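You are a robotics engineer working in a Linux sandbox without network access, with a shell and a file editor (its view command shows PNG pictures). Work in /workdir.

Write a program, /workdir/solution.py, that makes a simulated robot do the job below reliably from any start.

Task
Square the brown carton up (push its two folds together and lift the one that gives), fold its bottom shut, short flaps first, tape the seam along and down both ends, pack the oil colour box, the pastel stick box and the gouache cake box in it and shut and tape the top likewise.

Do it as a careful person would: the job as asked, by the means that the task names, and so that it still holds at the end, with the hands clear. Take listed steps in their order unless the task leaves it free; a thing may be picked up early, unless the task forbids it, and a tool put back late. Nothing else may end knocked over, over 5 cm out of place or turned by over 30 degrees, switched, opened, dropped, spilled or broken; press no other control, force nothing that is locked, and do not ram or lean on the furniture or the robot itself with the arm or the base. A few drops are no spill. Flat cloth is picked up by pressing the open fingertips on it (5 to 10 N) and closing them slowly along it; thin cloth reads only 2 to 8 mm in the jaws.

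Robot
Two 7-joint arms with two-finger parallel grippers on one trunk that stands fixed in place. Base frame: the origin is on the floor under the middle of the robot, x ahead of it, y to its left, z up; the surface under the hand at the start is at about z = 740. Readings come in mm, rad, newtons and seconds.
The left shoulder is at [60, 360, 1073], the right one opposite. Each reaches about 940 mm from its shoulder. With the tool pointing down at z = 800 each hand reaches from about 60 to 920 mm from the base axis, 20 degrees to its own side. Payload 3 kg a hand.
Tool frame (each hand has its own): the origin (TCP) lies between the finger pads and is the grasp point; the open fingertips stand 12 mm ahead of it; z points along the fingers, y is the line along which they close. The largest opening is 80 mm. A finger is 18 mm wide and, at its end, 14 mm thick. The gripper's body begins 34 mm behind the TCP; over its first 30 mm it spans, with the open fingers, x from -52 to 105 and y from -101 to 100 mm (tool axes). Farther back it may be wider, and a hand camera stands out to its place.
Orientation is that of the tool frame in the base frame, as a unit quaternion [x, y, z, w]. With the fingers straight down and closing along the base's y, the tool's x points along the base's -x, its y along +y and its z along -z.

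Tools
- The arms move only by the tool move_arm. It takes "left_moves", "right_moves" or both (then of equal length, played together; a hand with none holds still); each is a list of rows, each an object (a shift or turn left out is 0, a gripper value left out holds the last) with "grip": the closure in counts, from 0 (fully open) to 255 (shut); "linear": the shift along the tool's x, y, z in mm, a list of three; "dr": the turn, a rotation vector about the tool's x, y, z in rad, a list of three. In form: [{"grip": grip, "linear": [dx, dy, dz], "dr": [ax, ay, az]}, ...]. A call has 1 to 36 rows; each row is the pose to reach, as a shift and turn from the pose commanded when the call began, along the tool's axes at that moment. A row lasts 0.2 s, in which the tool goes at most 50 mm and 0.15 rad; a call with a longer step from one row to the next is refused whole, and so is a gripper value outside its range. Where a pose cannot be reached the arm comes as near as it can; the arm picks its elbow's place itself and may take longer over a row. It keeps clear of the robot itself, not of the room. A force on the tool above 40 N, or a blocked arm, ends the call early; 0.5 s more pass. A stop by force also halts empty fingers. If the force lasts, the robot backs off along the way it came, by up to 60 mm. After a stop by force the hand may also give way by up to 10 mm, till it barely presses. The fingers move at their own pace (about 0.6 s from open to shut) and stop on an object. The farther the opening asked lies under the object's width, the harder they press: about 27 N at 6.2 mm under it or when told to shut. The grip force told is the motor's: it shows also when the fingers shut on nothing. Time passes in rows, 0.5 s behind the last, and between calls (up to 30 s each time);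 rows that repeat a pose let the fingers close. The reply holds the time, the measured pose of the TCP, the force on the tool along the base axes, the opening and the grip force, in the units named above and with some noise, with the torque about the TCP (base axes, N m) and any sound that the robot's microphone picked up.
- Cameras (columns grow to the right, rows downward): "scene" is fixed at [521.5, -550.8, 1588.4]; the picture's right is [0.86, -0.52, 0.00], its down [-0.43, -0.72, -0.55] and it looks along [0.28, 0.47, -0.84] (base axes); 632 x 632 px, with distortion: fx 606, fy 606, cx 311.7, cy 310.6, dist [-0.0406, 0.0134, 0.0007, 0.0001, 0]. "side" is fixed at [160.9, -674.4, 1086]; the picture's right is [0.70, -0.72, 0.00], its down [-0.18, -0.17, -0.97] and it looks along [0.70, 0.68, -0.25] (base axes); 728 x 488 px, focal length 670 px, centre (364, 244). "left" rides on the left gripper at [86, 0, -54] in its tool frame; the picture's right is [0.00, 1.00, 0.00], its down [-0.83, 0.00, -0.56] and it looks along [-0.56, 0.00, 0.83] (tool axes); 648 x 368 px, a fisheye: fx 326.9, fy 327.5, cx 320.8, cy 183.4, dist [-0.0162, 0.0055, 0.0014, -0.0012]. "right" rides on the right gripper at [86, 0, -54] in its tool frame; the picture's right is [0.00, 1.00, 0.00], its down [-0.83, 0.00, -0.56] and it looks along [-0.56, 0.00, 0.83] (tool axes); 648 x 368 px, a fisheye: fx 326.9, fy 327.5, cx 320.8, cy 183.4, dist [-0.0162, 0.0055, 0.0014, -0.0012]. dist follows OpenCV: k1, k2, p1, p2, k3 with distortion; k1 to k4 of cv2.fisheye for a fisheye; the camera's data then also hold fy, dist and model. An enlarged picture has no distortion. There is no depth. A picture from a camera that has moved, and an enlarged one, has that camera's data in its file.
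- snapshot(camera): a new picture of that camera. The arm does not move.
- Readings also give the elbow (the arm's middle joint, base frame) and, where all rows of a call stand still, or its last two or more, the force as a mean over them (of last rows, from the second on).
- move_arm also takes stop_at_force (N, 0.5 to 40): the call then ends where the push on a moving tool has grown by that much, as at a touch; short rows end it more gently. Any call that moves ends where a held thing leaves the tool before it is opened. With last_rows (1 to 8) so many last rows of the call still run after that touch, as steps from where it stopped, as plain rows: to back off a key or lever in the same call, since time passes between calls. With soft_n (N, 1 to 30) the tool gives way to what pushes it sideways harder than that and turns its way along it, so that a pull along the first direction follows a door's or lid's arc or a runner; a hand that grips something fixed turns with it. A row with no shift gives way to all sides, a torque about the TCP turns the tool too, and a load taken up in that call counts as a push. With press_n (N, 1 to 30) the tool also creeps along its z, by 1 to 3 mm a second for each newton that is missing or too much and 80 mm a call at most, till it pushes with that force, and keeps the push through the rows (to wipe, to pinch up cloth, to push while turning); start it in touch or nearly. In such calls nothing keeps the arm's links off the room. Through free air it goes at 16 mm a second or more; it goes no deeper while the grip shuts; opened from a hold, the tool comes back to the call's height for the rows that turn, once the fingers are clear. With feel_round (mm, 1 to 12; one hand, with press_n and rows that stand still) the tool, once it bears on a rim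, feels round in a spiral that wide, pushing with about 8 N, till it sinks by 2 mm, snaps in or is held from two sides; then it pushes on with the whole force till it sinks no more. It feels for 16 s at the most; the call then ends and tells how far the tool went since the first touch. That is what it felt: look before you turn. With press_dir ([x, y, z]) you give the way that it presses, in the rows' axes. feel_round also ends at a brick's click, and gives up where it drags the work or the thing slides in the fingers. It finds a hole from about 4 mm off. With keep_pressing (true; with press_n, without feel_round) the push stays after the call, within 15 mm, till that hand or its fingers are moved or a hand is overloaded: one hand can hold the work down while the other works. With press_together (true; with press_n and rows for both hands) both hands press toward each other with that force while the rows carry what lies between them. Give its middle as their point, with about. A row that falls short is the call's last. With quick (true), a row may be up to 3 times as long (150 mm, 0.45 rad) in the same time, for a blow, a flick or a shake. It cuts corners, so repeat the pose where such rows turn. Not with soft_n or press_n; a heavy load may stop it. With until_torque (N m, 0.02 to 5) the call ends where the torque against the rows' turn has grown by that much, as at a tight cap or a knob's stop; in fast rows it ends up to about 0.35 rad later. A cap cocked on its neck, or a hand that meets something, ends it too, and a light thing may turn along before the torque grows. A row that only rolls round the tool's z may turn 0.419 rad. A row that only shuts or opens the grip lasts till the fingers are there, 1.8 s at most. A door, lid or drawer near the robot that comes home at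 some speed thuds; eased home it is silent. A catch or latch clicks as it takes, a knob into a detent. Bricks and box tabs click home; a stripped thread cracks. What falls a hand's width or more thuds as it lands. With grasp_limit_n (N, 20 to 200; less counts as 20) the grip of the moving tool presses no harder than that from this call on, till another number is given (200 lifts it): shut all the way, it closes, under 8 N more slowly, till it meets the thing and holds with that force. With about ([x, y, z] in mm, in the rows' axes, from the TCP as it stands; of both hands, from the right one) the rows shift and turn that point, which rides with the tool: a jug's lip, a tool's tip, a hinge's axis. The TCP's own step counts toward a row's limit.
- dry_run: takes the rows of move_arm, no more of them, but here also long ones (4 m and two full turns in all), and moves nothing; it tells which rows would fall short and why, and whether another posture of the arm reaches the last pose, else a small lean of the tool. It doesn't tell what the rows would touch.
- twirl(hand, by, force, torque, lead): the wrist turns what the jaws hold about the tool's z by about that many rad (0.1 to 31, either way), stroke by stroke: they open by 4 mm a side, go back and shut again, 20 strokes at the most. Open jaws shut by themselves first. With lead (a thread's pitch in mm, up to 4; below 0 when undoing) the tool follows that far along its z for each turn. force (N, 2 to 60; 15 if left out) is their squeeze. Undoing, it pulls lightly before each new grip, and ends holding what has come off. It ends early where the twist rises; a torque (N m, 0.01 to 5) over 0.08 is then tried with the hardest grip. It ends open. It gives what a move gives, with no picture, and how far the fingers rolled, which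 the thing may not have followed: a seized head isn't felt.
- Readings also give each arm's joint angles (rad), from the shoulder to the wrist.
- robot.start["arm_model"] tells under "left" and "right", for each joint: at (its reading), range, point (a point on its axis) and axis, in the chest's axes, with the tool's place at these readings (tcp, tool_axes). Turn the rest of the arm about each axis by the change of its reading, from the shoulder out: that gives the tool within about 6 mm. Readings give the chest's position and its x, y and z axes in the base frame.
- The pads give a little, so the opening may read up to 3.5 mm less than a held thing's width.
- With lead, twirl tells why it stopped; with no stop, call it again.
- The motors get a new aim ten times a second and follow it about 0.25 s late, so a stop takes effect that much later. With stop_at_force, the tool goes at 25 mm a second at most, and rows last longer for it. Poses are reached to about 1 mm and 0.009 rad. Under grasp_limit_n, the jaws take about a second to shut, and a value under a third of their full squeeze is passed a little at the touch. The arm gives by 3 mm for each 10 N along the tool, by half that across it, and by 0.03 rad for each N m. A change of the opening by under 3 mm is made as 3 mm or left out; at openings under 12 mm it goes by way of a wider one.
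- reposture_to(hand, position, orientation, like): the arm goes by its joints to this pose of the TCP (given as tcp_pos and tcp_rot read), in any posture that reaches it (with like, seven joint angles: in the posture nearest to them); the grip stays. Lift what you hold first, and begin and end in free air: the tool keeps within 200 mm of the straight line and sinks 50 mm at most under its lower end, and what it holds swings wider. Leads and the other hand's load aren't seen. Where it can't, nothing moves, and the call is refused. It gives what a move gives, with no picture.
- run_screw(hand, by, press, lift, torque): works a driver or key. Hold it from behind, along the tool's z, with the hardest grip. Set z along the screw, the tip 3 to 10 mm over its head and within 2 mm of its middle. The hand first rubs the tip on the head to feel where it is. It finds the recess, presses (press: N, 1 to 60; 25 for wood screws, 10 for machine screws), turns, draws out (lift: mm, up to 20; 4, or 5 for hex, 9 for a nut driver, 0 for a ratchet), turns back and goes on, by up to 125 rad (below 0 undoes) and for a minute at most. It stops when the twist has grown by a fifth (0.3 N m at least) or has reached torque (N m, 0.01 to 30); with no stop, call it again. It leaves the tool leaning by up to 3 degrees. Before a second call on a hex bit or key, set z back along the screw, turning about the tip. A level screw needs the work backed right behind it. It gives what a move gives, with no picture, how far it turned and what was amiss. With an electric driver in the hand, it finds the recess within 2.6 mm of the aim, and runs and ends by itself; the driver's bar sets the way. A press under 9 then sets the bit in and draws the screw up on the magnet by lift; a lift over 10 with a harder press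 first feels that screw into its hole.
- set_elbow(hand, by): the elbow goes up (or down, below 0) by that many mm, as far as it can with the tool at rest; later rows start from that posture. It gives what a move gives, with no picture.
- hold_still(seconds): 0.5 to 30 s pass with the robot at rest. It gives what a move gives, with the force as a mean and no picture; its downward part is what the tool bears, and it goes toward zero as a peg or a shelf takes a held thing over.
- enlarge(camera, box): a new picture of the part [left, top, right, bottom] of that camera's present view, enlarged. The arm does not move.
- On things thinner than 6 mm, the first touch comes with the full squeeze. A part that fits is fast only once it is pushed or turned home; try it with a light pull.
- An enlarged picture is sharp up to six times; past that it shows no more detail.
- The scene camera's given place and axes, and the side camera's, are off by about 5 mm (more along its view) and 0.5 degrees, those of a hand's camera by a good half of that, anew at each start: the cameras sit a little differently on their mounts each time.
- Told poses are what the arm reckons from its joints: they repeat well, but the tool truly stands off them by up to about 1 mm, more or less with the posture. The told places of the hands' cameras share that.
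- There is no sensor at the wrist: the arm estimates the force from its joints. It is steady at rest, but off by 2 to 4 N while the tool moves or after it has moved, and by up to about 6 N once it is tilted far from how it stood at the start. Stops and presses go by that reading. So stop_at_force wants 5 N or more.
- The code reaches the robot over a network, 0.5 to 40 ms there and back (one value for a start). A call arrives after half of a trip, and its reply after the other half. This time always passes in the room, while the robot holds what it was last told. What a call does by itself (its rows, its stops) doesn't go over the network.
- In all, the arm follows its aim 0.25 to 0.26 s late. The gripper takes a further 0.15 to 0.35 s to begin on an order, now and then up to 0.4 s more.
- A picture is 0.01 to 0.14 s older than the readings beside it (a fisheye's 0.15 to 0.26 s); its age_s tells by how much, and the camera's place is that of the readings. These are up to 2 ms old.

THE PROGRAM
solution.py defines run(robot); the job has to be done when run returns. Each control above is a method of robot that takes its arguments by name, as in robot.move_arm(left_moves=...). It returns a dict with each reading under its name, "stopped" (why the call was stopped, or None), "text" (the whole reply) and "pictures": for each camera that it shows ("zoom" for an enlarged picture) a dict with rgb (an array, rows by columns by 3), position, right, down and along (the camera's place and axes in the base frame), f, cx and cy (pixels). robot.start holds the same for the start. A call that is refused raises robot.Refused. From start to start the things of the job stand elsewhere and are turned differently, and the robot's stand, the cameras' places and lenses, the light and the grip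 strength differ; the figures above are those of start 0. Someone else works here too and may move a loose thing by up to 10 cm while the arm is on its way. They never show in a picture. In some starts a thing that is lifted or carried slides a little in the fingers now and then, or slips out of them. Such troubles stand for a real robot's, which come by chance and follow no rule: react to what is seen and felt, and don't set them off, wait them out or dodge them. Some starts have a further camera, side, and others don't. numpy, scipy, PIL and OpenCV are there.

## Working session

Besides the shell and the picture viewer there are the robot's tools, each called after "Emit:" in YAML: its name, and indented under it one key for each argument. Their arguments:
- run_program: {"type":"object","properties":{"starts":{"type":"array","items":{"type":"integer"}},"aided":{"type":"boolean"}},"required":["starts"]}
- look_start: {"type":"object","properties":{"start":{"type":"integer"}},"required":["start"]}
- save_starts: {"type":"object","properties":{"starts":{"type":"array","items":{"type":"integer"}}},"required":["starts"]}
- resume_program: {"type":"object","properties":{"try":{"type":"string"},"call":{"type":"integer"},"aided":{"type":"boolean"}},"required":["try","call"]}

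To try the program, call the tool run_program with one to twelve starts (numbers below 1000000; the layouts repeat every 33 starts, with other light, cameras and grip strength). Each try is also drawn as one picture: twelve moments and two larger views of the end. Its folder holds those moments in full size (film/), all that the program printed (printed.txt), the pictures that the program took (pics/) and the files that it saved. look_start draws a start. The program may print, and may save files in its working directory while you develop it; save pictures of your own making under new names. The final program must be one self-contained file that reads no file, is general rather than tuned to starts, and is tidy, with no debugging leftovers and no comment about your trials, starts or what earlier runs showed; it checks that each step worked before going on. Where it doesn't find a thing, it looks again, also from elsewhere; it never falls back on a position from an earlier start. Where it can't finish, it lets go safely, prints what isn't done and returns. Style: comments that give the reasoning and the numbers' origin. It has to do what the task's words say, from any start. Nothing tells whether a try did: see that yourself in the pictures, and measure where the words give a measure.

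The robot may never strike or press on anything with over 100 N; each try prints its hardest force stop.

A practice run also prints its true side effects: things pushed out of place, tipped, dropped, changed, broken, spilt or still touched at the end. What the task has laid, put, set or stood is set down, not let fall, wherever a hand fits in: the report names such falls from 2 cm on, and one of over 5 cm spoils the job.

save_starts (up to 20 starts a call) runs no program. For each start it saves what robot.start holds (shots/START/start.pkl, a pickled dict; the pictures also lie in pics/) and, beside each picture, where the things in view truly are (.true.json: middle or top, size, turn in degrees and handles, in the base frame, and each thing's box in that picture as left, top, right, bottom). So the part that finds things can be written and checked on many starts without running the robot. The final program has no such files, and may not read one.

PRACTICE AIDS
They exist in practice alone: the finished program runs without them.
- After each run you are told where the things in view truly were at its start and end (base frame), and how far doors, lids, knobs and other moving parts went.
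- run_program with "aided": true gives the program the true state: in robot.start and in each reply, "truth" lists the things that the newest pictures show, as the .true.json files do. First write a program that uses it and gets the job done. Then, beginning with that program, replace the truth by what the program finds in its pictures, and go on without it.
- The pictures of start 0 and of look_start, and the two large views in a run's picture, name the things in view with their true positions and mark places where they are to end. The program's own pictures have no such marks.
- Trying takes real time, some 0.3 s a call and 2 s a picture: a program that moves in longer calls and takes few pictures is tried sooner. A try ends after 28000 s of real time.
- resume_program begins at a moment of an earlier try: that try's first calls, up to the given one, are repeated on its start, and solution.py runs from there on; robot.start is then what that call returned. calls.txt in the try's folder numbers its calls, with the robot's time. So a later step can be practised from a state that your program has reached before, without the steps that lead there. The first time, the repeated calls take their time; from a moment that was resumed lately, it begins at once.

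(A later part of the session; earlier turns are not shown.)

```bash
cd /workdir; dev/lg 072 . 400 330 | head -120
```

```text
244.8 slide:1223 L[631.7 53.1 1049.2]F[0. -0.2 -0.9]o80.1g0m71 R[600.6 -185. 1049.]F[0.9 1.3 -2.1]o80.1g0m52 C[629 10 864] y173.0 t90 phi87 b 61 58 -2 -7 t 0 0 0 0
245.8 slide:1226 L[629.5 52. 979.4]F[0.1 0.3 -1.]o80.1g0m66 R[599.7 -183.4 980.6]F[1.1 -1.1 0.3]o80.1g0m49 C[629 10 864] y173.0 t90 phi87 b 61 58 -2 -7 t 0 0 0 0
247.7 slide:1227 L[627.4 20.2 979.8]F[2.5 14.7 0.3]o80.1g0m69 R[605.7 -150.9 981.2]F[-1.1 -15.8 -0.2]o80.1g0m52 C[631 10 864] y173.0 t90 phi90 b 61 58 5 5 t 0 0 1 2
248.6 slide:1230 L[635.7 11. 980.5]F[1.9 15.2 0.8]o80.1g0m71 R[617.6 -160.4 980.8]F[-2.9 -13. -0.6]o80.1g0m54 C[627 3 864] y174.0 t90 phi90 b 61 58 5 5 t 0 0 3 1
249.9 slide:1231 L[635.8 30.6 979.5]F[0.8 0.4 -1.3]o80.1g0m69 R[613.7 -180.2 979.4]F[0. 1.3 -0.9]o80.1g0m53 C[634 2 864] y174.0 t90 phi87 b 61 58 1 -0 t 0 0 2 1
250.9 slide:1232 L[637.4 45.5 1049.]F[1. 0.4 -2.]o80.1g0m72 R[612.3 -195.8 1049.9]F[0.6 0.4 -3.3]o80.1g0m55 C[634 2 864] y174.0 t90 phi87 b 61 58 1 -0 t 0 0 2 1
252.6 hover:781 L[589.2 69.2 1166.5]F[0.3 -0.6 -1.]o80.1g0m81 R[560.6 -209.6 1167.5]F[1.2 1.6 -0.7]o80.1g0m63 C[634 2 864] y174.0 t90 phi87 b 61 58 1 -0 t 0 0 2 1
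253.6 shoot:722 L[589.2 68.9 1166.7]F[-0.2 -0.4 -0.5]o80.1g0m81 R[560.7 -209.3 1167.3]F[1.1 1.7 -0.8]o80.1g0m64 C[634 2 864] y174.0 t90 phi87 b 61 58 1 -0 t 0 0 2 1
 # 1 standing[2] [621.8 -73.2 -5.9 -2.6 62.3 59.5 -0.6 1.6] ERR [-0.7 0.8 0.1 -0. 1.6 1.4 -1.4 2.]
 # == centre at t=253.6
257.5 make_way:1161 R[546.6 -325.9 1112.]F[-0.1 -0.3 0.1]o80.1g0m50 C[634 2 864] y174.0 t90 phi87 b 61 58 1 -0 t 0 nan 2 1
259.2 fold_long_flaps:1289 L[625.9 -41.2 1032.2]F[-0.3 -1. -0.5]o80.1g0m70 C[634 2 864] y174.0 t90 phi87 b 61 58 1 -0 t 0 0 2 1
260.1 fold_long_flaps:1291 L[625.1 -40.2 974.4]F[0.5 -0.1 0.1]o80.1g0m67 C[634 2 864] y174.0 t90 phi87 b 61 58 1 -0 t 0 0 2 1
261.9 fold_long_flaps:1292 L[625.2 -40.7 922.1]F[0.3 1.3 2.2]o79.6g0m63 C[640 0 864] y173.0 t90 phi87 b 90 90 -1 -1 t 0 0 2 1
264.4 fold_long_flaps:1293 R[682.7 -165.7 1059.2]F[2.5 -0.7 -3.]o2.2g0m69 C[640 0 864] y173.0 t90 phi87 b 91 90 -1 -1 t 0 0 2 1
266.0 fold_long_flaps:1293 R[682.8 -167. 1008.6]F[1.4 1.8 -2.8]o2.2g0m67 C[640 0 864] y173.0 t90 phi87 b 91 90 -1 -1 t 0 0 2 1
269.5 fold_long_flaps:1293 R[688.9 -119.7 983.]F[4. -2.2 3.2]o2.2g0m69 C[640 1 864] y173.0 t90 phi87 b 90 90 39 -1 t 0 0 1 1
271.3 fold_long_flaps:1295 L[633.1 46.4 1061.5]F[0. -0.7 -0.9]o80.1g0m79 C[640 1 864] y173.0 t90 phi87 b 88 83 39 -1 t 0 0 1 2
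274.8 fold_long_flaps:1296 R[691.2 -95. 928.2]F[1.4 3. 11.3]o2.2g0m70 C[640 0 864] y173.0 t90 phi87 b 90 90 90 -1 t 0 0 2 0
276.5 fold_long_flaps:1297 L[629.6 8.6 1058.8]F[0.7 0. -1.9]o2.2g0m70 C[640 0 864] y173.0 t90 phi87 b 90 90 90 -1 t 0 0 2 1
277.4 fold_long_flaps:1297 L[630.1 9.1 1008.2]F[1. 0.3 -1.]o2.2g0m68 C[640 0 864] y173.0 t90 phi87 b 90 90 90 -1 t 0 0 2 1
281.8 fold_long_flaps:1297 L[623.9 -51.6 962.]F[0.5 0.1 4.2]o2.2g1m65 C[640 0 864] y173.0 t90 phi87 b 90 90 90 59 t 0 0 2 0
284.4 fold_long_flaps:1298 R[688.2 -113.6 997.9]F[4.1 0.6 -2.5]o2.2g0m69 C[640 0 864] y173.0 t90 phi87 b 89 89 52 60 t 0 0 2 1
285.6 fold_long_flaps:1298 R[680.7 -179.9 1072.2]F[2.8 1.8 -1.3]o2.2g0m69 C[640 0 864] y173.0 t90 phi87 b 89 89 52 60 t 0 0 2 1
287.9 fold_long_flaps:1299 L[622.9 -59.9 928.5]F[-3.1 0.7 15.9]o2.2g0m61 C[640 1 864] y173.0 t90 phi87 b 90 90 52 90 t 0 0 1 1
290.4 fold_long_flaps:1300 L[625.6 -40.9 997.3]F[1.1 -0.9 -1.3]o2.2g0m69 C[638 -3 864] y174.0 t90 phi87 b 89 89 52 45 t 0 0 1 1
291.5 fold_long_flaps:1300 L[631.9 24.7 1072.2]F[0.8 0.5 -1.1]o2.2g0m70 C[638 -3 864] y174.0 t90 phi87 b 89 89 52 45 t 0 0 1 1
294.0 hover:781 L[587.6 70.5 1167.4]F[-0.8 0.4 1.3]o80.1g0m81 R[558.1 -206.4 1167.1]F[1.8 1. -0.5]o80.1g0m63 C[638 -3 864] y174.0 t90 phi87 b 89 89 52 45 t 0 0 1 1
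295.0 shoot:722 L[587.6 70.5 1167.3]F[-0.8 0.4 1.2]o80.1g0m81 R[558.2 -206.5 1167.2]F[1.9 1.1 -0.6]o80.1g0m63 C[638 -3 864] y174.0 t90 phi87 b 89 89 52 45 t 0 0 1 1
 # 2 standing[2] [625.4 -78.8 -6. -3.4 87.7 87.9 52.2 46.] ERR [-1.1 0.2 -0. -0.8 -1. -0.7 0.1 0.6]
 # == fold_long_flaps at t=295.0
299.6 hold_seam:1312 L[535.8 -70. 1029.]F[-0.6 1. 0.5]o69.1g0m50 C[638 -3 864] y174.0 t90 phi87 b 89 89 52 45 t 0 0 1 1
300.5 hold_seam:1314 L[535.3 -68. 989.8]F[-1.1 2. 1.3]o69.1g0m44 C[638 -3 864] y174.0 t90 phi87 b 89 89 52 45 t 0 0 1 1
302.2 hold_seam:1315 L[534.8 -69.4 949.8]F[-0.3 1.5 5.6]o68.9g0m37 C[637 -4 864] y174.0 t90 phi87 b 89 89 65 63 t 0 0 1 1
303.8 hold_seam:1316 L[535. -69.8 928.6]F[-0.6 1.5 13.]o45.1g0m34 C[637 -5 864] y174.0 t90 phi87 b 90 90 90 90 t 0 0 2 0
304.9 hover:781 R[561.6 -212.6 1167.1]F[0.8 0.8 -0.6]o80.1g0m64 C[637 -5 864] y174.0 t90 phi87 b 90 90 90 90 t 0 0 2 0
305.9 shoot:722 L[535. -69.8 928.6]F[-1. 1.6 13.1]o45.1g0m34 R[561.5 -212.5 1167.]F[0.8 0.9 -0.6]o80.1g0m64 C[637 -5 864] y174.0 t90 phi87 b 90 90 90 90 t 0 0 2 0
 # 3 standing[1] [622.9 -82.4 -5.7 0. 90. 90. 90. 90.] ERR [-3.1 -1.4 0.3 2.2 0.1 0.1 -0.2 -0.2]
 # == hold_seam at t=305.9
306.8 tape:1417 R[561.5 -212.5 1167.]F[0.3 0.8 -0.6]o80.1g0m64 C[637 -5 864] y174.0 t90 phi87 b 90 90 90 90 t 0 0 2 0
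308.5 tape:1417 R[500.5 -379.8 1099.7]F[-0.2 2.1 0.7]o80.1g0m41 C[637 -5 864] y174.0 t90 phi87 b 90 90 90 90 t 0 0 2 0
310.9 grasp_gun:1335 R[613.3 -585.8 957.5]F[1.1 1.3 0.]o44.0g0m61 C[637 -5 864] y174.0 t90 phi87 b 90 90 90 90 t 0 nan 2 0
311.9 shoot:722 L[535. -70.2 928.6]F[-1.3 1.5 13.4]o45.1g0m34 R[613.2 -585.3 957.8]F[2.3 1.3 -0.5]o44.0g0m61 C[637 -5 864] y174.0 t90 phi87 b 90 90 90 90 t 0 nan 2 0
 # 4 gun[1] [655. -565.2 9.2] ERR [1. 0.8 -0.8]
314.3 grasp_gun:1341 R[617.8 -587.9 813.3]F[0.1 -0.2 -0.6]o44.0g0m61 C[637 -6 864] y174.0 t90 phi87 b 90 90 90 90 t 0 nan 2 0
316.6 grasp_gun:1343 R[619.7 -588.9 769.]F[2.4 -1.3 -0.3]o44.0g0m63 C[637 -5 864] y174.0 t90 phi87 b 90 90 90 90 t 0 nan 2 0
318.3 grasp_gun:1344 R[619.2 -588.7 768.9]F[0.9 -0.6 -0.3]o22.0g22m63 C[637 -5 864] y174.0 t90 phi87 b 90 90 90 90 t 0 nan 2 0
322.8 tape:1420 R[670. -534.8 864.1]F[1.9 -0.3 -7.4]o22.0g22m53 C[637 -6 864] y174.0 t90 phi87 b 90 90 90 90 t 0 nan 2 0
326.7 tape:1422 R[731. -284.6 951.]F[1.5 0.2 -10.1]o22.0g22m52 C[637 -5 864] y174.0 t90 phi87 b 90 90 90 90 t 0 nan 2 0
330.0 tape:1430 R[760. -98.7 1116.4]F[3.4 -1. -8.5]o22.0g22m63 C[637 -5 864] y174.0 t90 phi87 b 90 90 90 90 t 0 nan 2 0
331.5 tape:1432 R[762.1 -98.9 1105.1]F[5.1 1.4 0.1]o22.0g22m61 C[637 -5 864] y174.0 t90 phi87 b 90 90 90 90 t 0 nan 2 0 heard: rip
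335.4 tape:1433 R[633.9 -86.2 1105.]F[5.6 1.9 2.7]o22.0g22m58 C[637 -5 864] y174.0 t90 phi87 b 90 90 90 90 t 0 nan 2 0 heard: rip, rip, rip
336.2 tape:1437 L[524.5 -68.8 952.]F[-0.2 1.5 0.4]o46.0g0m37 C[636 -5 864] y175.0 t90 phi87 b 90 90 90 90 t 0 nan 1 1
340.0 tape:1438 L[629.1 -23.2 938.7]F[0.8 0.7 -1.9]o1.8g0m42 C[636 -5 864] y175.0 t90 phi87 b 90 90 90 90 t 0 0 nan 1
341.1 tape:1440 L[629. -23.8 928.4]F[0.6 -1. 6.7]o1.8g0m41 C[636 -5 864] y175.0 t90 phi87 b 90 90 90 90 t 0 0 nan 1
344.2 tape:1441 R[538.4 -76.8 1108.]F[3.3 0.9 -7.6]o22.0g22m40 C[636 -5 864] y175.0 t90 phi87 b 90 90 90 90 t 0 0 nan 1 heard: rip, rip
346.7 tape:1442 R[328.5 -56.8 1011.6]F[2. 0.1 -10.2]o22.0g22m4 C[636 -5 864] y175.0 t90 phi87 b 90 90 90 90 t 0 0 nan 1 [-27 -28 56 171 128 95 -35]
348.6 tape:1444 L[656.7 -93. 940.8]F[0.2 -0.3 -2.8]o79.9g0m50 C[636 -5 864] y175.0 t90 phi87 b 90 90 90 90 t nan 0 1 1
349.9 tape:1445 L[656.9 -93.5 926.9]F[-2.5 3. 13.3]o79.9g0m49 C[636 -6 864] y175.0 t90 phi87 b 90 90 90 90 t nan 0 2 -0
351.1 tape:1446 R[330.2 -56.5 996.3]F[2.9 1. -9.]o22.0g22m5 C[636 -6 864] y175.0 t90 phi87 b 90 90 90 90 t nan 0 2 -0 [-31 -23 59 170 126 94 -40]
352.6 tape:1447 R[344.7 -57.9 999.7]F[-1.4 2.7 -8.2]o22.0g22m8 C[636 -6 864] y175.0 t90 phi87 b 90 90 90 90 t nan 0 2 -0 heard: rip [-33 -21 59 168 123 93 -40]
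353.3 tape:1447 R[347.1 -57.9 999.8]F[-1.7 0.8 -8.1]o22.4g22m8 C[636 -6 864] y175.0 t90 phi87 b 90 90 90 90 t nan 0 2 -0 [-34 -21 59 167 123 92 -40]
354.0 tape:1447 R[349.7 -58.6 1000.2]F[-0.3 1.1 -8.3]o22.9g23m9 C[637 -6 864] y175.0 t90 phi87 b 90 90 90 90 t nan 0 2 0 [-34 -20 59 167 122 92 -40]
356.3 tape:1448 R[351.6 -58.8 946.3]F[-0.8 1.9 -6.6]o23.1g22m13 C[637 -6 864] y175.0 t90 phi87 b 90 90 90 90 t nan 0 2 0 heard: rip [-44 6 64 162 113 78 -58]
358.7 tape:1450 R[402.7 -64.6 999.3]F[2.5 0.7 -10.5]o23.1g22m18 C[637 -6 864] y175.0 t90 phi87 b 90 90 90 90 t nan 0 2 0
359.6 tape:1453 R[413. -63.8 1006.9]F[-5.4 3.2 -5.]o23.3g22m19 C[637 -6 864] y175.0 t90 phi87 b 90 90 90 90 t nan 0 2 0
360.5 tape:1453 R[423.1 -63.8 1013.]F[-10.2 2.8 -1.5]o24.2g22m21 C[637 -5 864] y175.0 t90 phi87 b 90 90 90 90 t nan 0 1 0
361.4 tape:1453 R[432.9 -64.6 1020.1]F[-15.4 2.2 7.6]o24.6g22m22 C[638 -5 864] y175.0 t90 phi87 b 90 90 90 90 t nan 0 1 1
362.4 tape:1453 R[444.1 -64.2 1025.8]F[-15.6 3.2 13.9]o25.7g22m24 C[638 -5 864] y175.0 t90 phi87 b 90 90 90 90 t nan 0 1 1
363.9 tape:1454 R[381.7 -61.9 998.6]F[3. 1.1 -8.9]o23.1g22m14 C[638 -5 864] y175.0 t90 phi87 b 90 90 90 90 t nan 0 1 0 [-44 -13 64 161 117 90 -18]
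365.8 tape:1455 L[642.4 109.9 1045.]F[0.2 0. -0.7]o79.9g0m73 C[637 -5 864] y175.0 t90 phi87 b 90 90 90 90 t 0 nan 1 1
369.6 tape:1457 R[526.7 -274. 961.4]F[2.5 -0.8 -7.5]o22.4g22m40 C[637 -5 864] y175.0 t90 phi87 b 90 90 90 90 t 0 nan 1 1 heard: snap
372.1 return_gun:1366 R[670.1 -535.3 913.7]F[3.3 1.8 -5.6]o22.4g22m59 C[637 -5 864] y175.0 t90 phi87 b 90 90 90 90 t 0 0 nan 1
376.9 return_gun:1368 R[620.9 -584.1 776.1]F[1.6 1.8 -3.6]o22.0g22m64 C[637 -5 864] y175.0 t90 phi87 b 90 90 90 90 t 0 0 nan 1
378.0 release_gun:1356 R[620.1 -589. 769.7]F[1.1 1.5 -0.5]o22.0g22m63 C[637 -5 864] y175.0 t90 phi87 b 90 90 90 90 t 0 0 nan 1
379.1 release_gun:1358 R[619.2 -588.4 768.6]F[-0.1 0.9 0.4]o44.0g0m62 C[637 -5 864] y175.0 t90 phi87 b 90 90 90 90 t 0 0 nan 1
380.4 release_gun:1359 R[618.8 -588.7 918.2]F[2.4 0.6 -0.9]o44.0g0m64 C[637 -5 864] y175.0 t90 phi87 b 90 90 90 90 t 0 0 nan 1
 # == tape at t=380.4
383.4 hover:781 L[587.2 62.1 1166.6]F[0.2 0.1 -0.9]o79.9g0m82 R[558.9 -216.5 1166.9]F[1.9 -0.7 0.7]o80.1g0m63 C[637 -5 864] y175.0 t90 phi87 b 90 90 90 90 t 0 0 1 1
384.4 shoot:722 L[587. 62.2 1166.5]F[-0.4 0. -0.8]o79.9g0m82 R[558.9 -217. 1166.8]F[1.8 -0.2 0.2]o80.1g0m63 C[637 -5 864] y175.0 t90 phi87 b 90 90 90 90 t 0 0 1 1
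 # 5 standing[2] [628. -81. -5.7 0. 90. 90. 90. 90.] ERR [1.5 0. -0.7 2.9 0. 0. -0.3 -0.3]
385.4 shut_and_tape:1469 L[587. 62.2 1166.5]F[-0.4 0.1 -0.8]o79.9g0m82 C[637 -5 864] y175.0 t90 phi87 b 90 90 90 90 t 0 0 1 1
387.7 shut_and_tape:1469 L[499.7 380.6 1099.7]F[-0.6 -0.4 -0.1]o79.9g0m41 C[637 -5 864] y175.0 t90 phi87 b 90 90 90 90 t 0 0 1 1
389.7 shut_and_tape:1469 L[499.8 380.3 1100.]F[-0.4 0.6 -0.8]o79.9g0m41 C[637 -5 864] y175.0 t90 phi87 b 90 90 90 90 t 0 0 1 1
393.4 taped:806 R[488.1 -68.3 1021.3]F[-0.5 -1.1 -0.7]o80.1g0m48 C[637 -5 864] y175.0 t90 phi87 b 90 90 90 90 t 0 0 1 1
394.4 shoot:722 L[499.8 380.2 1100.]F[0.3 0.7 0.9]o79.9g0m41 R[488.1 -68.2 1021.3]F[-0.6 -1.1 -1.]o80.1g0m48 C[637 -5 864] y175.0 t90 phi87 b 90 90 90 90 t 0 0 1 1
399.8 taped:806 R[751.7 -94. 1021.8]F[-0.6 -0.7 -0.5]o80.1g0m53 C[637 -5 864] y175.0 t90 phi87 b 90 90 90 90 t 0 0 1 1
400.8 shoot:722 L[500. 379.9 1099.9]F[0.3 -0.3 -0.1]o79.9g0m41 R[751.4 -94.3 1020.9]F[0.8 -1.3 -0.6]o80.1g0m53 C[637 -5 864] y175.0 t90 phi87 b 90 90 90 90 t 0 0 1 1
 # 6 taped[2] (np.True_, np.True_, np.False_) ERR 
401.8 shut_and_tape:1477 R[751.4 -94.3 1020.8]F[0.9 -1.1 -0.3]o80.1g0m53 C[637 -5 864] y175.0 t90 phi87 b 90 90 90 90 t 0 0 1 1
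405.9 shut_and_tape:1477 R[499.2 -381.3 1100.7]F[0.9 -0.7 -1.2]o80.1g0m41 C[637 -5 864] y175.0 t90 phi87 b 90 90 90 90 t 0 nan 1 nan
407.9 shut_and_tape:1477 R[500.5 -380.8 1100.3]F[2.3 0.1 -0.1]o80.1g0m41 C[637 -5 864] y175.0 t90 phi87 b 90 90 90 90 t 0 nan 1 nan
411.0 slide:1223 L[639.8 28.7 965.4]F[1.3 0.5 -1.4]o79.9g0m71 R[615.2 -188.5 966.1]F[2.6 0.6 -2.6]o80.1g0m52 C[637 -5 864] y175.0 t90 phi87 b 90 90 90 90 t 0 0 1 1
412.6 slide:1226 L[637.8 27. 893.4]F[-1.2 0.1 -0.8]o79.9g0m70 R[617.8 -189.8 893.1]F[3.2 1.5 -0.2]o80.1g0m53 C[637 -5 864] y175.0 t90 phi87 b 90 90 90 90 t 0 0 1 1
414.0 slide:1227 L[637.1 9.9 894.4]F[1.4 8.2 -2.1]o79.9g0m69 R[620.8 -172.5 893.3]F[-0.9 -8.8 -2.1]o80.1g0m54 C[638 -5 864] y174.0 t90 phi87 b 90 90 90 90 t 0 0 1 1
416.7 slide:1230 L[544.9 -12.5 893.3]F[-5.3 6.3 0.4]o79.9g0m41 R[675.8 -140.7 894.4]F[4.4 -5.9 -1.9]o80.1g0m64 C[575 -3 864] y-135.0 t90 phi87 b 90 90 90 90 t 0 0 1 1
417.8 slide:1231 L[533.5 -0.7 893.6]F[-0.2 0.4 0.4]o79.9g0m40 R[686.4 -149.9 893.4]F[0.1 -0.9 -1.2]o80.1g0m62 C[575 -2 864] y-135.0 t90 phi87 b 90 90 90 90 t 0 0 1 1
418.8 slide:1232 L[522.9 10.7 962.9]F[0.1 1. -0.2]o79.9g0m40 R[697.2 -161.6 962.3]F[1.1 -0.1 -1.4]o80.1g0m65 C[575 -2 864] y-135.0 t90 phi87 b 90 90 90 90 t 0 0 1 1
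421.8 slide:1223 L[711.7 25.8 963.6]F[1.9 0.2 -1.7]o79.9g0m53 R[508.3 -177.2 964.1]F[1.3 0.1 -1.1]o80.1g0m25 C[575 -2 864] y-135.0 t90 phi87 b 90 90 90 90 t 0 0 1 1
422.9 slide:1226 L[712.5 27.8 920.8]F[2.5 0. -0.3]o79.6g0m51 R[509.5 -178.5 920.1]F[4.5 1.2 -3.5]o80.1g0m26 C[572 -2 864] y-134.0 t90 phi87 b 90 90 90 90 t 0 0 1 1 stopped in row 2 (left hand): the force on the tool passed its limit at 70 N (the readings are from after the stop); the commanded pose is n
 # ~~~~~~~~~^^^^^^^^^^^^^^^^^^^^^^^^^^^^^^^^^^^^^^^^^^^^
 File "solution.py", line 219, in both
 return self.move({hand: [pose(hand, *station) for station in stations] for hand in HANDS}, **options)
 ~~~~~~~~~^^^^^^^^^^^^^^^^^^^^^^^^^^^^^^^^^^^^^^^^^^^^^^^^^^^^^^^^^^^^^^^^^^^^^^^^^^^^^^^^^^^^^
 File "solution.py", line 211, in move
 raise Trouble(stopped) if stopped else OutOfReach('a pose was out of reach')
<run_path>.Trouble: stopped in row 2 (left hand): the force on the tool passed its limit at 70 N (the readings are from after the stop); the commanded pose is now the measured one
424.2 back_off:869 L[729.9 44.5 976.5]F[0.1 -1. -2.]o79.9g0m50 C[572 -3 864] y-134.0 t90 phi87 b 90 90 90 90 t 0 0 1 1
425.1 back_off:871 L[729.7 44.9 1001.3]F[1.2 1.1 -2.2]o79.9g0m48 C[572 -3 864] y-134.0 t90 phi87 b 90 90 90 90 t 0 0 1 1
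428.8 back_off:871 L[498.7 379.3 1098.3]F[-0.3 -0.3 0.]o79.9g0m40 C[572 -3 864] y-134.0 t90 phi87 b 90 90 90 90 t 0 0 1 1
430.1 back_off:869 R[490.6 -196.4 975.5]F[2.7 1.2 -2.2]o80.1g0m21 C[572 -3 864] y-134.0 t90 phi87 b 90 90 90 90 t 0 0 1 1
430.8 back_off:871 R[490.8 -196.5 1000.1]F[2.8 1.8 -1.6]o80.1g0m22 C[572 -3 864] y-134.0 t90 phi87 b 90 90 90 90 t 0 0 1 1
433.3 back_off:871 R[499.2 -379.4 1099.6]F[0.4 -0.5 -1.7]o80.1g0m40 C[572 -3 864] y-134.0 t90 phi87 b 90 nan 90 90 t 0 nan nan nan
 # == back_off at t=433.3
436.3 hover:781 L[590.4 64.3 1167.5]F[-0.2 -0.5 0.5]o79.9g0m81 R[563. -215.2 1168.2]F[0.9 2. -0.4]o80.1g0m64 C[572 -3 864] y-134.0 t90 phi87 b 90 90 90 90 t 0 0 1 1
437.4 shoot:722 L[590.2 64.2 1167.4]F[-0.2 -0.5 0.6]o79.9g0m81 R[562.9 -215.2 1168.2]F[1.2 1.8 -0.5]o80.1g0m64 C[572 -3 864] y-134.0 t90 phi87 b 90 90 90 90 t 0 0 1 1
 # 7 standing[2] [625.1 -57.7 45.4 0. 90. 90. 90. 90.] ERR [0.1 0.8 -0.6 2.3 0. 0. -0.3 -0.3]
438.5 shut_and_tape:1469 L[590.2 64.2 1167.4]F[-0.4 -0.6 0.5]o79.9g0m81 C[572 -3 864] y-134.0 t90 phi87 b 90 90 90 90 t 0 0 1 1
440.8 shut_and_tape:1469 L[498.2 380.4 1098.3]F[-0.9 0.4 -0.4]o79.9g0m40 C[572 -3 864] y-134.0 t90 phi87 b 90 90 90 90 t 0 nan 1 1
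442.5 taped:806 R[525.9 -157.2 1022.6]F[1.6 -0.4 -0.2]o80.1g0m46 C[572 -3 864] y-134.0 t90 phi87 b 90 90 90 90 t 0 0 1 1
```

View /workdir/runs/072_start100/film.png

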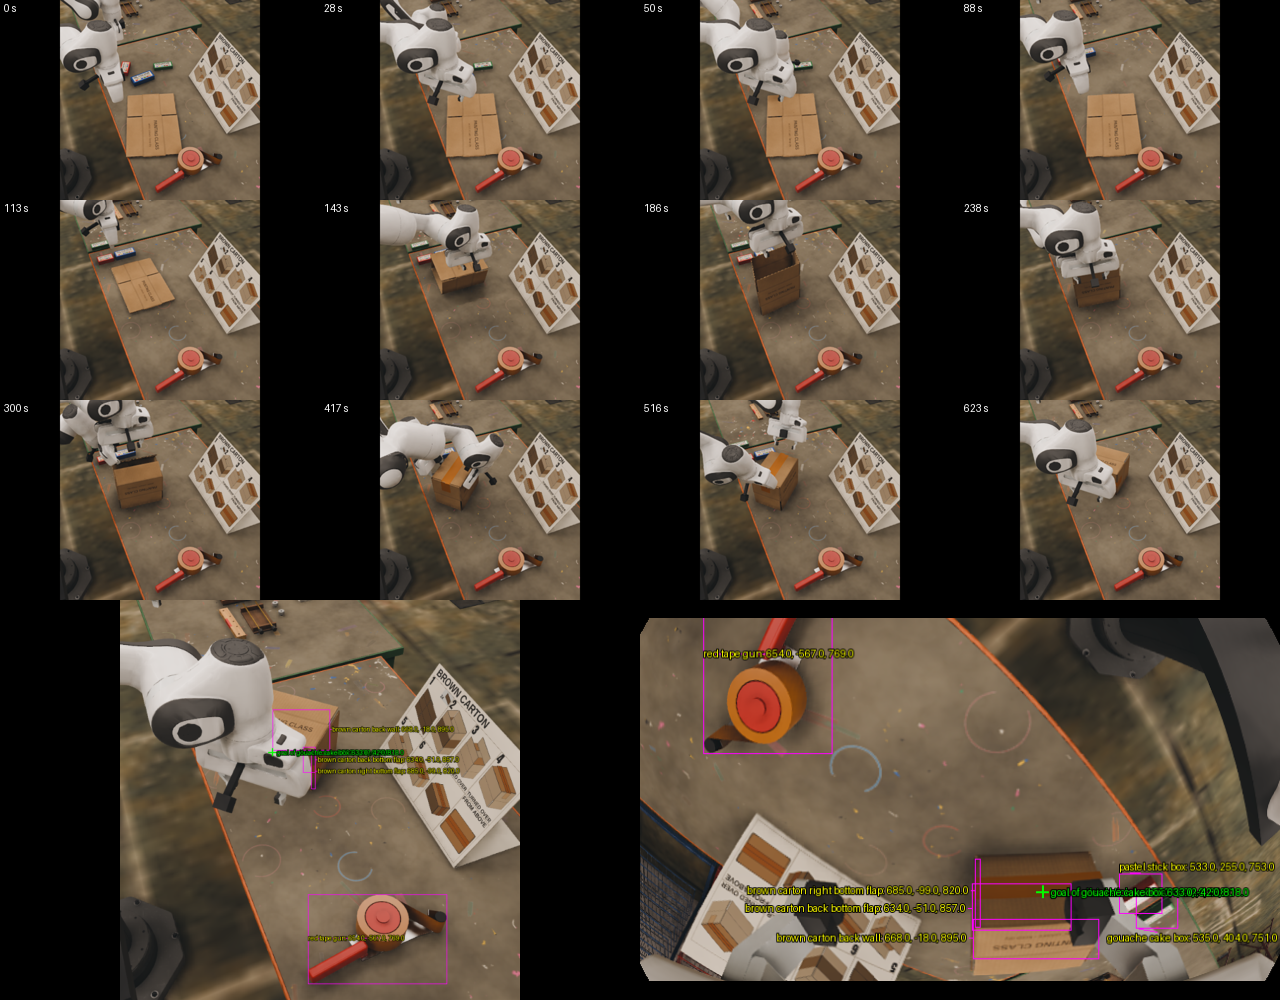

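```bash
cd /workdir; cat dev/ob.py; python3 dev/ob.py 2 648 072_start100:6 072_start100:5; dev/lg 072 . 400 250 | sed -n 135,200p | grep -v File | cut -c1-220
```

```text
import pickle,sys,glob,numpy as np
from PIL import Image, ImageDraw
# ob.py cols width run:idx[:hand] ...
cols,w=int(sys.argv[1]),int(sys.argv[2]); ims=[]
for a in sys.argv[3:]:
    p=a.split(':'); f=glob.glob(f'/workdir/runs/{p[0]}*/obs/{int(p[1]):03d}_*')[0]; o=pickle.load(open(f,'rb'))
    for q in o['pics']:
        if len(p)>2 and q['hand'][0]!=p[2]: continue
        i=Image.fromarray(q['rgb']); i=i.resize((w,i.height*w//i.width),Image.LANCZOS); ImageDraw.Draw(i).text((3,3),a+' '+q['hand'],fill=(255,255,0)); ims.append(i)
h=ims[0].height; W=Image.new('RGB',(cols*w,h*((len(ims)+cols-1)//cols)))
for k,i in enumerate(ims): W.paste(i,(k%cols*w,k//cols*h))
W.save('/workdir/tmp/a.png')
 # ~~~~~~~~~^^^^^^^^^^^^^^^^^^^^^^^^^^^^^^^^^^^^^^^^^^^^
 return self.move({hand: [pose(hand, *station) for station in stations] for hand in HANDS}, **options)
 ~~~~~~~~~^^^^^^^^^^^^^^^^^^^^^^^^^^^^^^^^^^^^^^^^^^^^^^^^^^^^^^^^^^^^^^^^^^^^^^^^^^^^^^^^^^^^^
 raise Trouble(stopped) if stopped else OutOfReach('a pose was out of reach')
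<run_path>.Trouble: stopped in row 2 (left hand): the force on the tool passed its limit at 63 N (the readings are from after the stop); the commanded pose is now the measured one
469.8 back_off:869 L[731.1 45.9 972.]F[1.6 -1.4 -1.2]o79.9g0m49 C[572 -4 864] y-134.0 t90 phi87 b 90 90 90 90 t 0 0 1 0
470.5 back_off:871 L[730.6 46. 1000.1]F[1.4 -0.6 -3.]o79.9g0m49 C[572 -4 864] y-134.0 t90 phi87 b 90 90 90 90 t 0 0 1 0
474.2 back_off:871 L[498.9 379.7 1098.]F[0.2 0.8 -0.9]o79.9g0m40 C[572 -4 864] y-134.0 t90 phi87 b 90 90 90 90 t 0 0 1 0
475.5 back_off:869 R[489.1 -195.1 969.1]F[2.7 -0.3 -2.1]o80.1g0m22 C[572 -4 864] y-134.0 t90 phi87 b 90 90 90 90 t 0 0 1 0
476.2 back_off:871 R[489.5 -195.3 1000.6]F[2.2 1. -1.8]o80.1g0m22 C[572 -4 864] y-134.0 t90 phi87 b 90 90 90 90 t 0 0 1 0
478.1 back_off:871 R[498.9 -380. 1100.2]F[1.1 -1. -0.4]o80.1g0m41 C[572 -4 864] y-134.0 t90 phi87 b 90 nan 90 90 t 0 nan nan nan
 # == back_off at t=478.1
481.1 hover:781 L[489.4 4.3 1166.1]F[0.1 0.8 -2.7]o79.9g0m70 R[689.3 -190.9 1166.4]F[0.7 1.6 -0.6]o80.1g0m77 C[572 -4 864] y-134.0 t90 phi87 b 90 90 90 90 t 0 0 1 0
482.2 shoot:722 L[489.1 4.6 1166.8]F[-0.5 0.2 -2.4]o79.9g0m70 R[689. -191.1 1166.7]F[0.7 1.7 -0.2]o80.1g0m77 C[572 -4 864] y-134.0 t90 phi87 b 90 90 90 90 t 0 0 1 0
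 # 9 standing[2] [624.5 -58.9 45. 0. 90. 90. 90. 90.] ERR [0. 1.1 -1. 2.8 0. 0. -0.3 -0.3]
483.9 shut_and_tape:1469 L[488.7 6.1 1166.6]F[-0.3 0.2 -2.1]o79.9g0m70 C[572 -4 864] y-134.0 t90 phi87 b 90 90 90 90 t 0 0 1 0
486.2 shut_and_tape:1469 L[497.9 380.6 1098.1]F[-0.7 0.2 0.6]o79.9g0m40 C[572 -4 864] y-134.0 t90 phi87 b 90 90 90 90 t 0 0 1 0
489.2 taped:806 R[524. -157.9 1021.8]F[1.9 -0.2 0.8]o80.1g0m45 C[572 -4 864] y-134.0 t90 phi87 b 90 90 90 90 t 0 0 1 0
490.2 shoot:722 L[497.9 380.1 1098.3]F[-0.8 0.1 -0.4]o79.9g0m40 R[524.5 -157.8 1022.1]F[2.4 -0.1 1.5]o80.1g0m46 C[572 -4 864] y-134.0 t90 phi87 b 90 90 90 90 t 0 0 1 0
495.6 taped:806 R[711.8 29.6 1021.1]F[0.7 -2.3 -1.1]o80.1g0m30 C[572 -4 864] y-134.0 t90 phi87 b 90 90 90 90 t 0 0 1 0
496.6 shoot:722 L[498. 380.3 1098.1]F[0.4 0.3 -0.9]o79.9g0m40 R[711.9 29.5 1021.3]F[1.2 -2. -1.3]o80.1g0m30 C[572 -4 864] y-134.0 t90 phi87 b 90 90 90 90 t 0 0 1 0
 # 10 taped[2] (np.True_, np.True_, np.False_) ERR 
497.4 shut_and_tape:1477 R[711.9 29.5 1021.3]F[0.9 -2. -1.5]o80.1g0m30 C[572 -4 864] y-134.0 t90 phi87 b 90 90 90 90 t 0 0 1 0
502.7 shut_and_tape:1477 R[499.4 -379.2 1100.6]F[2.6 0.4 -0.3]o80.1g0m41 C[572 -4 864] y-134.0 t90 phi87 b 90 nan 90 90 t 0 nan nan nan
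504.4 shut_and_tape:1477 R[500.6 -380.1 1099.8]F[-0.4 2.8 -1.1]o80.1g0m41 C[572 -4 864] y-134.0 t90 phi87 b 90 nan 90 90 t 0 nan nan nan
507.5 slide:1223 L[545.6 18.1 963.9]F[-0.5 2.1 -0.9]o79.9g0m42 R[701.5 -136.3 964.6]F[2.3 1.7 -1.]o80.1g0m64 C[572 -4 864] y-134.0 t90 phi87 b 90 90 90 90 t 0 0 1 0
508.5 slide:1226 L[546.9 19.9 894.1]F[-0.5 1.5 0.5]o79.9g0m38 R[703.1 -137.4 894.4]F[2.3 0.6 -3.4]o80.1g0m58 C[572 -4 864] y-134.0 t90 phi87 b 90 90 90 90 t 0 0 1 0
509.9 slide:1227 L[560.7 5.7 894.1]F[-6.1 5.4 -0.8]o79.9g0m40 R[689.7 -124.6 895.3]F[6.2 -4.4 -4.4]o80.1g0m61 C[572 -4 864] y-135.0 t90 phi87 b 90 90 90 90 t 0 0 1 0
510.8 slide:1230 L[545.8 -10.2 894.]F[-5.9 7.4 -2.5]o79.9g0m40 R[674.9 -140.6 895.5]F[7.4 -3.8 -2.7]o80.1g0m64 C[573 -4 864] y-135.0 t90 phi87 b 90 90 90 90 t 0 0 1 0
511.9 slide:1231 L[534.1 1.1 895.2]F[0.3 1.1 -0.2]o79.9g0m38 R[685.8 -150.8 895.]F[-0.9 1. -1.7]o80.1g0m62 C[572 -4 864] y-135.0 t90 phi87 b 90 90 90 90 t 0 0 1 0
512.8 slide:1232 L[523. 11.7 964.]F[1.3 0.9 -1.]o79.9g0m39 R[696.7 -161.4 965.]F[1.9 0.4 -3.5]o80.1g0m66 C[572 -4 864] y-135.0 t90 phi87 b 90 90 90 90 t 0 0 1 0
516.0 slide:1223 L[712. 27.7 964.7]F[0.6 0.5 -3.4]o79.9g0m50 R[507.5 -177.2 964.7]F[2.5 1.2 0.3]o80.1g0m25 C[572 -4 864] y-135.0 t90 phi87 b 90 90 90 90 t 0 0 1 0
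517.1 slide:1226 L[714.1 29.3 915.6]F[1.8 1.2 37.7]o80.1g0m45 R[507. -177.9 894.9]F[0.8 0.9 -0.7]o80.1g0m28 C[574 -4 865] y-135.0 t90 phi87 b 90 90 90 90 t 0 0 2 -0
518.7 slide:1227 L[703.7 19.6 915.5]F[10.8 8.3 34.1]o80.1g1m46 R[522. -162.2 894.8]F[1.1 -1.4 -1.5]o80.1g0m31 C[564 -12 864] y-135.0 t90 phi87 b 90 90 90 90 t 0 0 1 0
523.1 slide:1230 L[521.2 14.1 893.8]F[-4.6 5. 0.3]o79.9g0m38 R[698.9 -165.5 893.6]F[2.7 -4.4 -1.4]o80.1g0m60 C[664 -13 742] y-46.0 t0 phi88 b 90 90 90 90 t 0 -4 -1 5
524.2 slide:1231 L[509.7 25.2 895.1]F[0.9 1.7 -1.1]o79.9g0m36 R[710.1 -175.7 893.]F[-0.9 -0.8 -2.6]o80.1g0m58 C[664 -13 742] y-46.0 t0 phi88 b 90 90 90 90 t 0 -4 -1 5
525.1 slide:1232 L[499.6 36. 965.]F[0.1 1.5 -0.2]o79.9g0m33 R[721.6 -186.3 963.]F[1.8 -0.1 -4.]o80.1g0m61 C[664 -13 742] y-46.0 t0 phi88 b 90 90 90 90 t 0 -4 -1 5
528.1 slide:1223 L[687.9 3.2 963.9]F[0.4 -1. -2.1]o79.9g0m56 R[532. -153. 964.2]F[1.6 0.1 -1.4]o80.1g0m30 C[664 -13 742] y-46.0 t0 phi88 b 90 90 90 90 t 0 -4 -1 5
529.2 slide:1226 L[688.6 4. 912.2]F[1.6 -1.1 -0.1]o79.6g0m53 R[533.6 -152.7 910.4]F[1.2 0. -1.2]o80.1g0m31 C[663 -13 742] y-46.0 t0 phi87 b 90 90 90 90 t 0 -4 -1 5 stopped in row 2 (left hand): the force on the tool pass
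 # ~~~~~~~~~^^^^^^^^^^^^^^^^^^^^^^^^^^^^^^^^^^^^^^^^^^^^
 return self.move({hand: [pose(hand, *station) for station in stations] for hand in HANDS}, **options)
 ~~~~~~~~~^^^^^^^^^^^^^^^^^^^^^^^^^^^^^^^^^^^^^^^^^^^^^^^^^^^^^^^^^^^^^^^^^^^^^^^^^^^^^^^^^^^^^
 raise Trouble(stopped) if stopped else OutOfReach('a pose was out of reach')
<run_path>.Trouble: stopped in row 2 (left hand): the force on the tool passed its limit at 58 N (the readings are from after the stop); the commanded pose is now the measured one
530.4 back_off:869 L[705.9 22.1 966.]F[1.5 -0.6 -2.4]o79.9g0m54 C[663 -13 742] y-46.0 t0 phi87 b 90 90 90 90 t 0 -4 -1 5
531.1 back_off:871 L[706.2 22.1 999.9]F[1.5 -0.6 -3.]o79.9g0m55 C[663 -13 742] y-46.0 t0 phi87 b 90 90 90 90 t 0 -4 -1 5
534.8 back_off:871 L[499.4 378.4 1100.4]F[-1. 0.7 -1.9]o79.9g0m40 C[663 -13 742] y-46.0 t0 phi87 b 90 90 90 90 t 0 -4 -1 5
535.9 back_off:869 R[515.2 -170.6 965.2]F[1.8 0.5 -1.]o80.1g0m26 C[663 -13 742] y-46.0 t0 phi87 b 90 90 90 90 t 0 -4 -1 5
536.6 back_off:871 R[515.6 -170.6 1000.]F[3.4 1.9 -1.1]o80.1g0m27 C[663 -13 742] y-46.0 t0 phi87 b 90 90 90 90 t 0 -4 -1 5
539.1 back_off:871 R[499.7 -380.3 1099.8]F[1.6 -1.6 -0.9]o80.1g0m40 C[663 -13 742] y-46.0 t0 phinan b 90 nan 90 nan t nan -4 nan nan
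 # == back_off at t=539.1
542.9 hover:781 L[489.3 3.8 1166.5]F[0.3 0.1 -1.4]o79.9g0m71 R[686.6 -194.2 1168.3]F[0.3 0.3 -3.4]o80.1g0m79 C[663 -13 742] y-46.0 t0 phi87 b 90 90 90 90 t 0 -4 -1 nan
543.9 shoot:722 L[489.2 3.8 1166.6]F[0.2 0.1 -1.4]o79.9g0m71 R[686.5 -194.1 1168.2]F[0.2 0.2 -3.1]o80.1g0m79 C[663 -13 742] y-46.0 t0 phi87 b 90 90 90 90 t 0 -4 -1 nan
545.4 hover:781 L[503.1 17.8 1206.6]F[0.5 -0.5 0.4]o79.9g0m77 R[700.6 -179.4 1207.3]F[0.7 -0.4 -0.7]o80.1g0m65 C[663 -13 742] y-46.0 t0 phi87 b 90 90 90 90 t 0 -4 -1 nan
546.4 shoot:722 L[503.2 17.9 1206.5]F[0.8 -0.5 0.4]o79.9g0m77 R[700.4 -179.9 1208.4]F[1.2 -0.1 -0.6]o80.1g0m65 C[663 -13 742] y-46.0 t0 phi87 b 90 90 90 90 t 0 -4 -1 nan
549.9 hover:781 L[726.4 157. 1227.]F[-0.3 0.1 -2.]o79.9g0m43 R[525.3 -37.8 1228.3]F[-0.2 0. -0.5]o80.1g0m82 C[663 -13 742] y-46.0 t0 phinan b 90 90 90 nan t nan -4 -1 nan
550.9 shoot:722 L[726.2 156.7 1227.1]F[-0.3 0.1 -1.8]o79.9g0m43 R[525.4 -38. 1228.1]F[-0.5 0. -1.1]o80.1g0m82 C[663 -13 742] y-46.0 t0 phinan b 90 90 90 nan t nan -4 -1 nan
 # 11 standing[6] failed ERR 
552.3 back_off:869 L[725.3 156.1 1249.9]F[-1.5 0.3 -0.9]o79.9g0m19 C[663 -13 742] y-46.0 t0 phinan b 90 90 90 nan t nan -4 -1 nan left hand out of reach, approached as far as the arm can: row 2 (row 2: the arm is stretch
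553.0 back_off:871 L[725.3 156.1 1250.]F[-0.7 0.2 -1.5]o79.9g0m20 C[663 -13 742] y-46.0 t0 phinan b 90 90 90 nan t nan -4 -1 nan
557.2 back_off:871 L[500.9 380. 1100.6]F[0.2 0.9 -0.6]o79.9g0m41 C[663 -13 742] y-46.0 t0 phinan b 90 90 90 nan t nan -4 -1 nan
558.3 back_off:869 R[524.8 -38.2 1288.6]F[-0.2 -0.2 -1.7]o80.1g0m79 C[663 -13 742] y-46.0 t0 phinan b nan nan 90 nan t nan -4 nan nan
```

View /workdir/tmp/a.png

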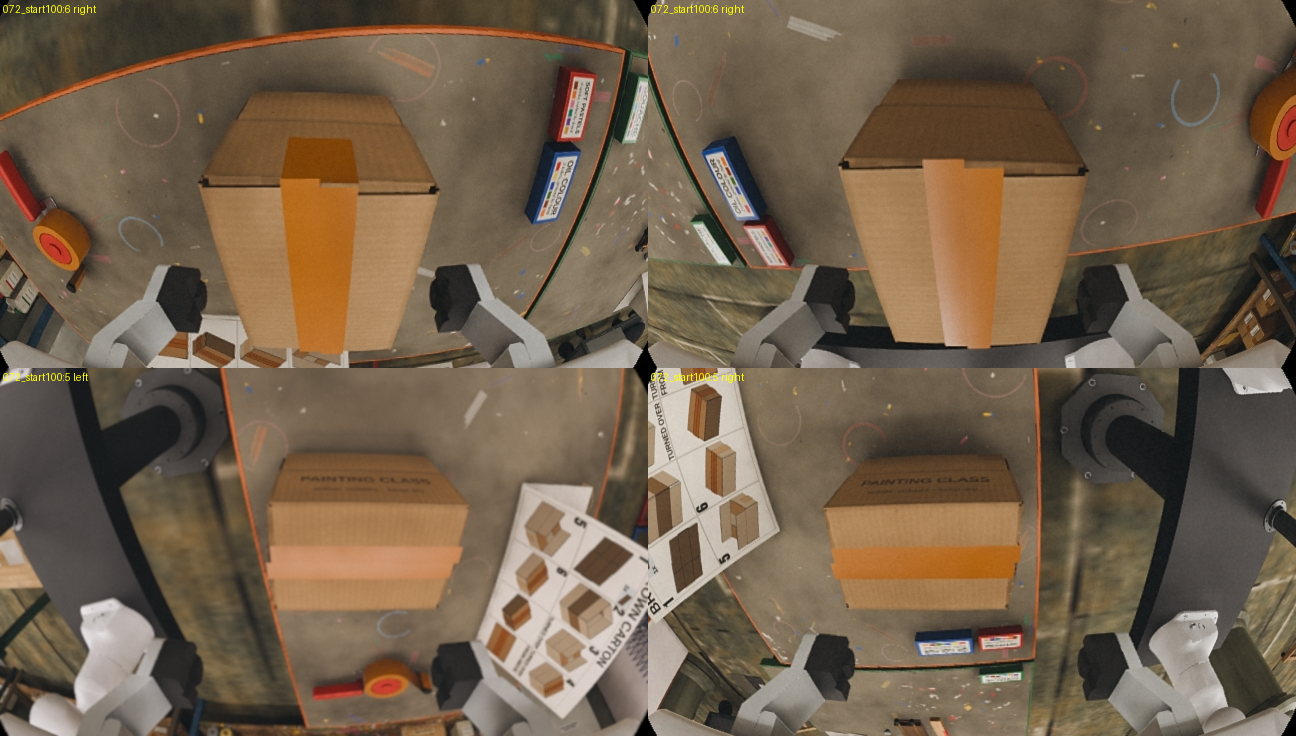

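```bash
cd /workdir; for s in 104 100; do dev/lg 069:$s "tape:" 400 200 | grep -B7 -A1 snap | sed 's/C\[.* t [-0-9nan ]*//' | head -24; echo; done; python3 - <<'E'
import json,glob
f=glob.glob('/workdir/shots/0/pics/*scene*.true.json')[0]
d=json.load(open(f)); 
for t in (d if isinstance(d,list) else d['things']):
    if 'gun' in t['name']: print(t)
E
```

```text
386.5 tape:1416 R[376.8 -61.7 1055.7]F[0.2 -1.3 7.]o22.0g42m12 heard: rip, rip [-18 -23 39 163 117 87 -20]
388.2 tape:1418 L[667.5 -92.4 940.8]F[-0.1 1.7 -0.7]o79.6g0m47 
389.6 tape:1419 L[667.7 -93.8 926.2]F[-2.6 3. 11.4]o79.2g0m46 
392.3 tape:1420 R[347.3 -58.9 1040.3]F[0.1 -1.1 -2.2]o22.0g42m7 [-15 -25 40 168 121 88 -19]
393.8 tape:1421 R[365.7 -60.4 1045.4]F[-8. 2.2 -3.7]o22.0g42m10 heard: rip [-17 -22 39 165 118 88 -18]
396.1 tape:1422 R[366.1 -60.5 992.6]F[-5.1 0.9 -0.9]o22.2g42m12 heard: rip [-21 -8 42 163 116 85 -31]
397.6 tape:1425 R[389.6 -62.8 1013.4]F[-5.1 -0.2 -3.6]o22.2g42m15 
398.5 tape:1425 R[400.6 -63.3 1020.7]F[-7.2 1.9 -0.3]o22.2g42m17 heard: snap
400.0 tape:1428 R[352.2 -59.4 1004.8]F[0.1 0. -3.3]o22.2g42m9 [-19 -14 42 166 119 87 -21]
--
438.2 shut_and_tape:1462 L[500.3 379.9 1100.4]F[0.4 1.9 -1.7]o79.6g0m41 
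439.3 shut_and_tape:1462 L[499.6 380. 1099.5]F[1.2 1.5 -1.8]o79.6g0m41 
440.0 shut_and_tape:1462 R[748.8 -91.9 1022.3]F[0.2 0.6 0.2]o80.0g0m60 
444.2 shut_and_tape:1462 R[499.2 -380.8 1099.3]F[1. 2.4 -1.]o80.0g0m40 
758.0 tape:1397 R[664. -430.6 870.3]F[-1.6 -0.6 -3.2]o22.0g42m58 
761.7 tape:1399 R[777.8 -91.4 976.]F[-0.2 -0.5 -3.2]o22.0g42m45 
763.4 tape:1402 R[750.2 -90.5 978.]F[8.2 -0.6 -2.9]o22.2g42m48 heard: rip
767.4 tape:1403 R[743.4 -88.9 1052.6]F[1.7 0.8 -2.2]o22.0g42m56 heard: snap, rip, rip
768.3 tape:1405 R[743.6 -88.6 1046.]F[1.6 0.8 3.7]o22.0g42m56 heard: rip
--
777.5 tape:1412 L[628. -16.4 865.]F[-1.1 1.7 -1.5]o2.1g0m45 
778.7 tape:1414 L[627.6 -16. 854.4]F[-3.7 4. 7.9]o2.1g0m44 
782.7 tape:1416 R[374.6 -55.8 980.5]F[1.5 -0.5 7.5]o22.2g42m14 heard: rip, rip [-46 -6 68 161 116 85 -35]
784.4 tape:1418 L[667.1 -85.2 866.4]F[0.1 2.7 -2.2]o80.0g0m49 

346.2 tape:1416 R[373.5 -58. 1057.2]F[3. 1.4 -0.8]o22.4g22m11 heard: rip, rip [-24 -27 47 165 121 90 -16]
348.1 tape:1418 L[666.6 -93.4 941.1]F[0.1 -0.1 -1.9]o79.6g0m48 
349.4 tape:1419 L[666.5 -94. 926.8]F[-2.7 3.1 13.5]o79.2g0m47 
352.2 tape:1420 R[344.1 -54. 1043.9]F[2.9 1.1 -7.6]o22.4g22m6 [-20 -30 48 169 125 91 -15]
353.8 tape:1421 R[364.6 -57.2 1049.8]F[-0.6 2. -9.6]o22.4g22m10 [-23 -27 47 166 122 91 -16]
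356.1 tape:1422 R[364.6 -56.7 997.2]F[3.5 1.4 -7.1]o22.7g22m12 [-29 -12 52 164 119 87 -29]
357.4 tape:1425 R[387.7 -58.7 1018.3]F[3. 1. -8.5]o22.7g22m14 [-30 -14 51 161 118 87 -16]
358.3 tape:1425 R[399.9 -60.4 1025.4]F[1.3 3.4 -9.3]o22.7g22m16 heard: snap
359.7 tape:1428 R[349.6 -55.5 1009.1]F[4. 0.3 -8.4]o22.7g22m8 [-26 -20 52 167 123 90 -18]
--
457.6 tape:1421 R[366.3 -60.5 1038.9]F[2.3 -0.3 -7.1]o23.5g22m9 [-38 -34 62 167 126 100 -14]
459.9 tape:1422 R[371.3 -60.8 987.1]F[1.6 2. -6.4]o23.5g22m12 [-55 -21 78 164 123 97 -26]
461.3 tape:1425 R[392.3 -62. 1006.6]F[-3.2 1.8 -7.]o23.5g22m15 [-53 -21 73 161 121 96 -14]
462.2 tape:1425 R[401.8 -62.5 1014.5]F[-9.4 3.3 -2.8]o24.0g22m16 
463.1 tape:1425 R[412.8 -63.4 1022.1]F[-12.6 2. 3.5]o25.1g22m18 
464.1 tape:1425 R[424.8 -63.9 1029.9]F[-16.4 4.6 7.6]o25.3g22m20 
465.0 tape:1425 R[438.3 -65.4 1034.2]F[-13.4 3.1 7.]o25.3g22m22 
466.9 tape:1428 R[355. -59.5 997.7]F[3.5 0.6 -7.2]o24.0g22m9 heard: snap [-45 -26 70 167 126 99 -16]
468.6 tape:1429 L[645.8 110.3 1044.8]F[0.5 -0.3 -0.8]o80.1g0m73 
--
568.0 tape:1425 R[410.3 -65.7 1012.1]F[-9. 3.1 -1.9]o24.9g22m21 
568.9 tape:1425 R[421.3 -66.3 1020.3]F[-11.6 3.1 2.4]o25.5g22m23 
569.9 tape:1425 R[431.8 -66.1 1028.2]F[-16.7 3.3 8.9]o26.0g22m24 
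570.8 tape:1425 R[443.2 -66.1 1035.6]F[-17.2 2.7 12.4]o26.8g22m26 
```

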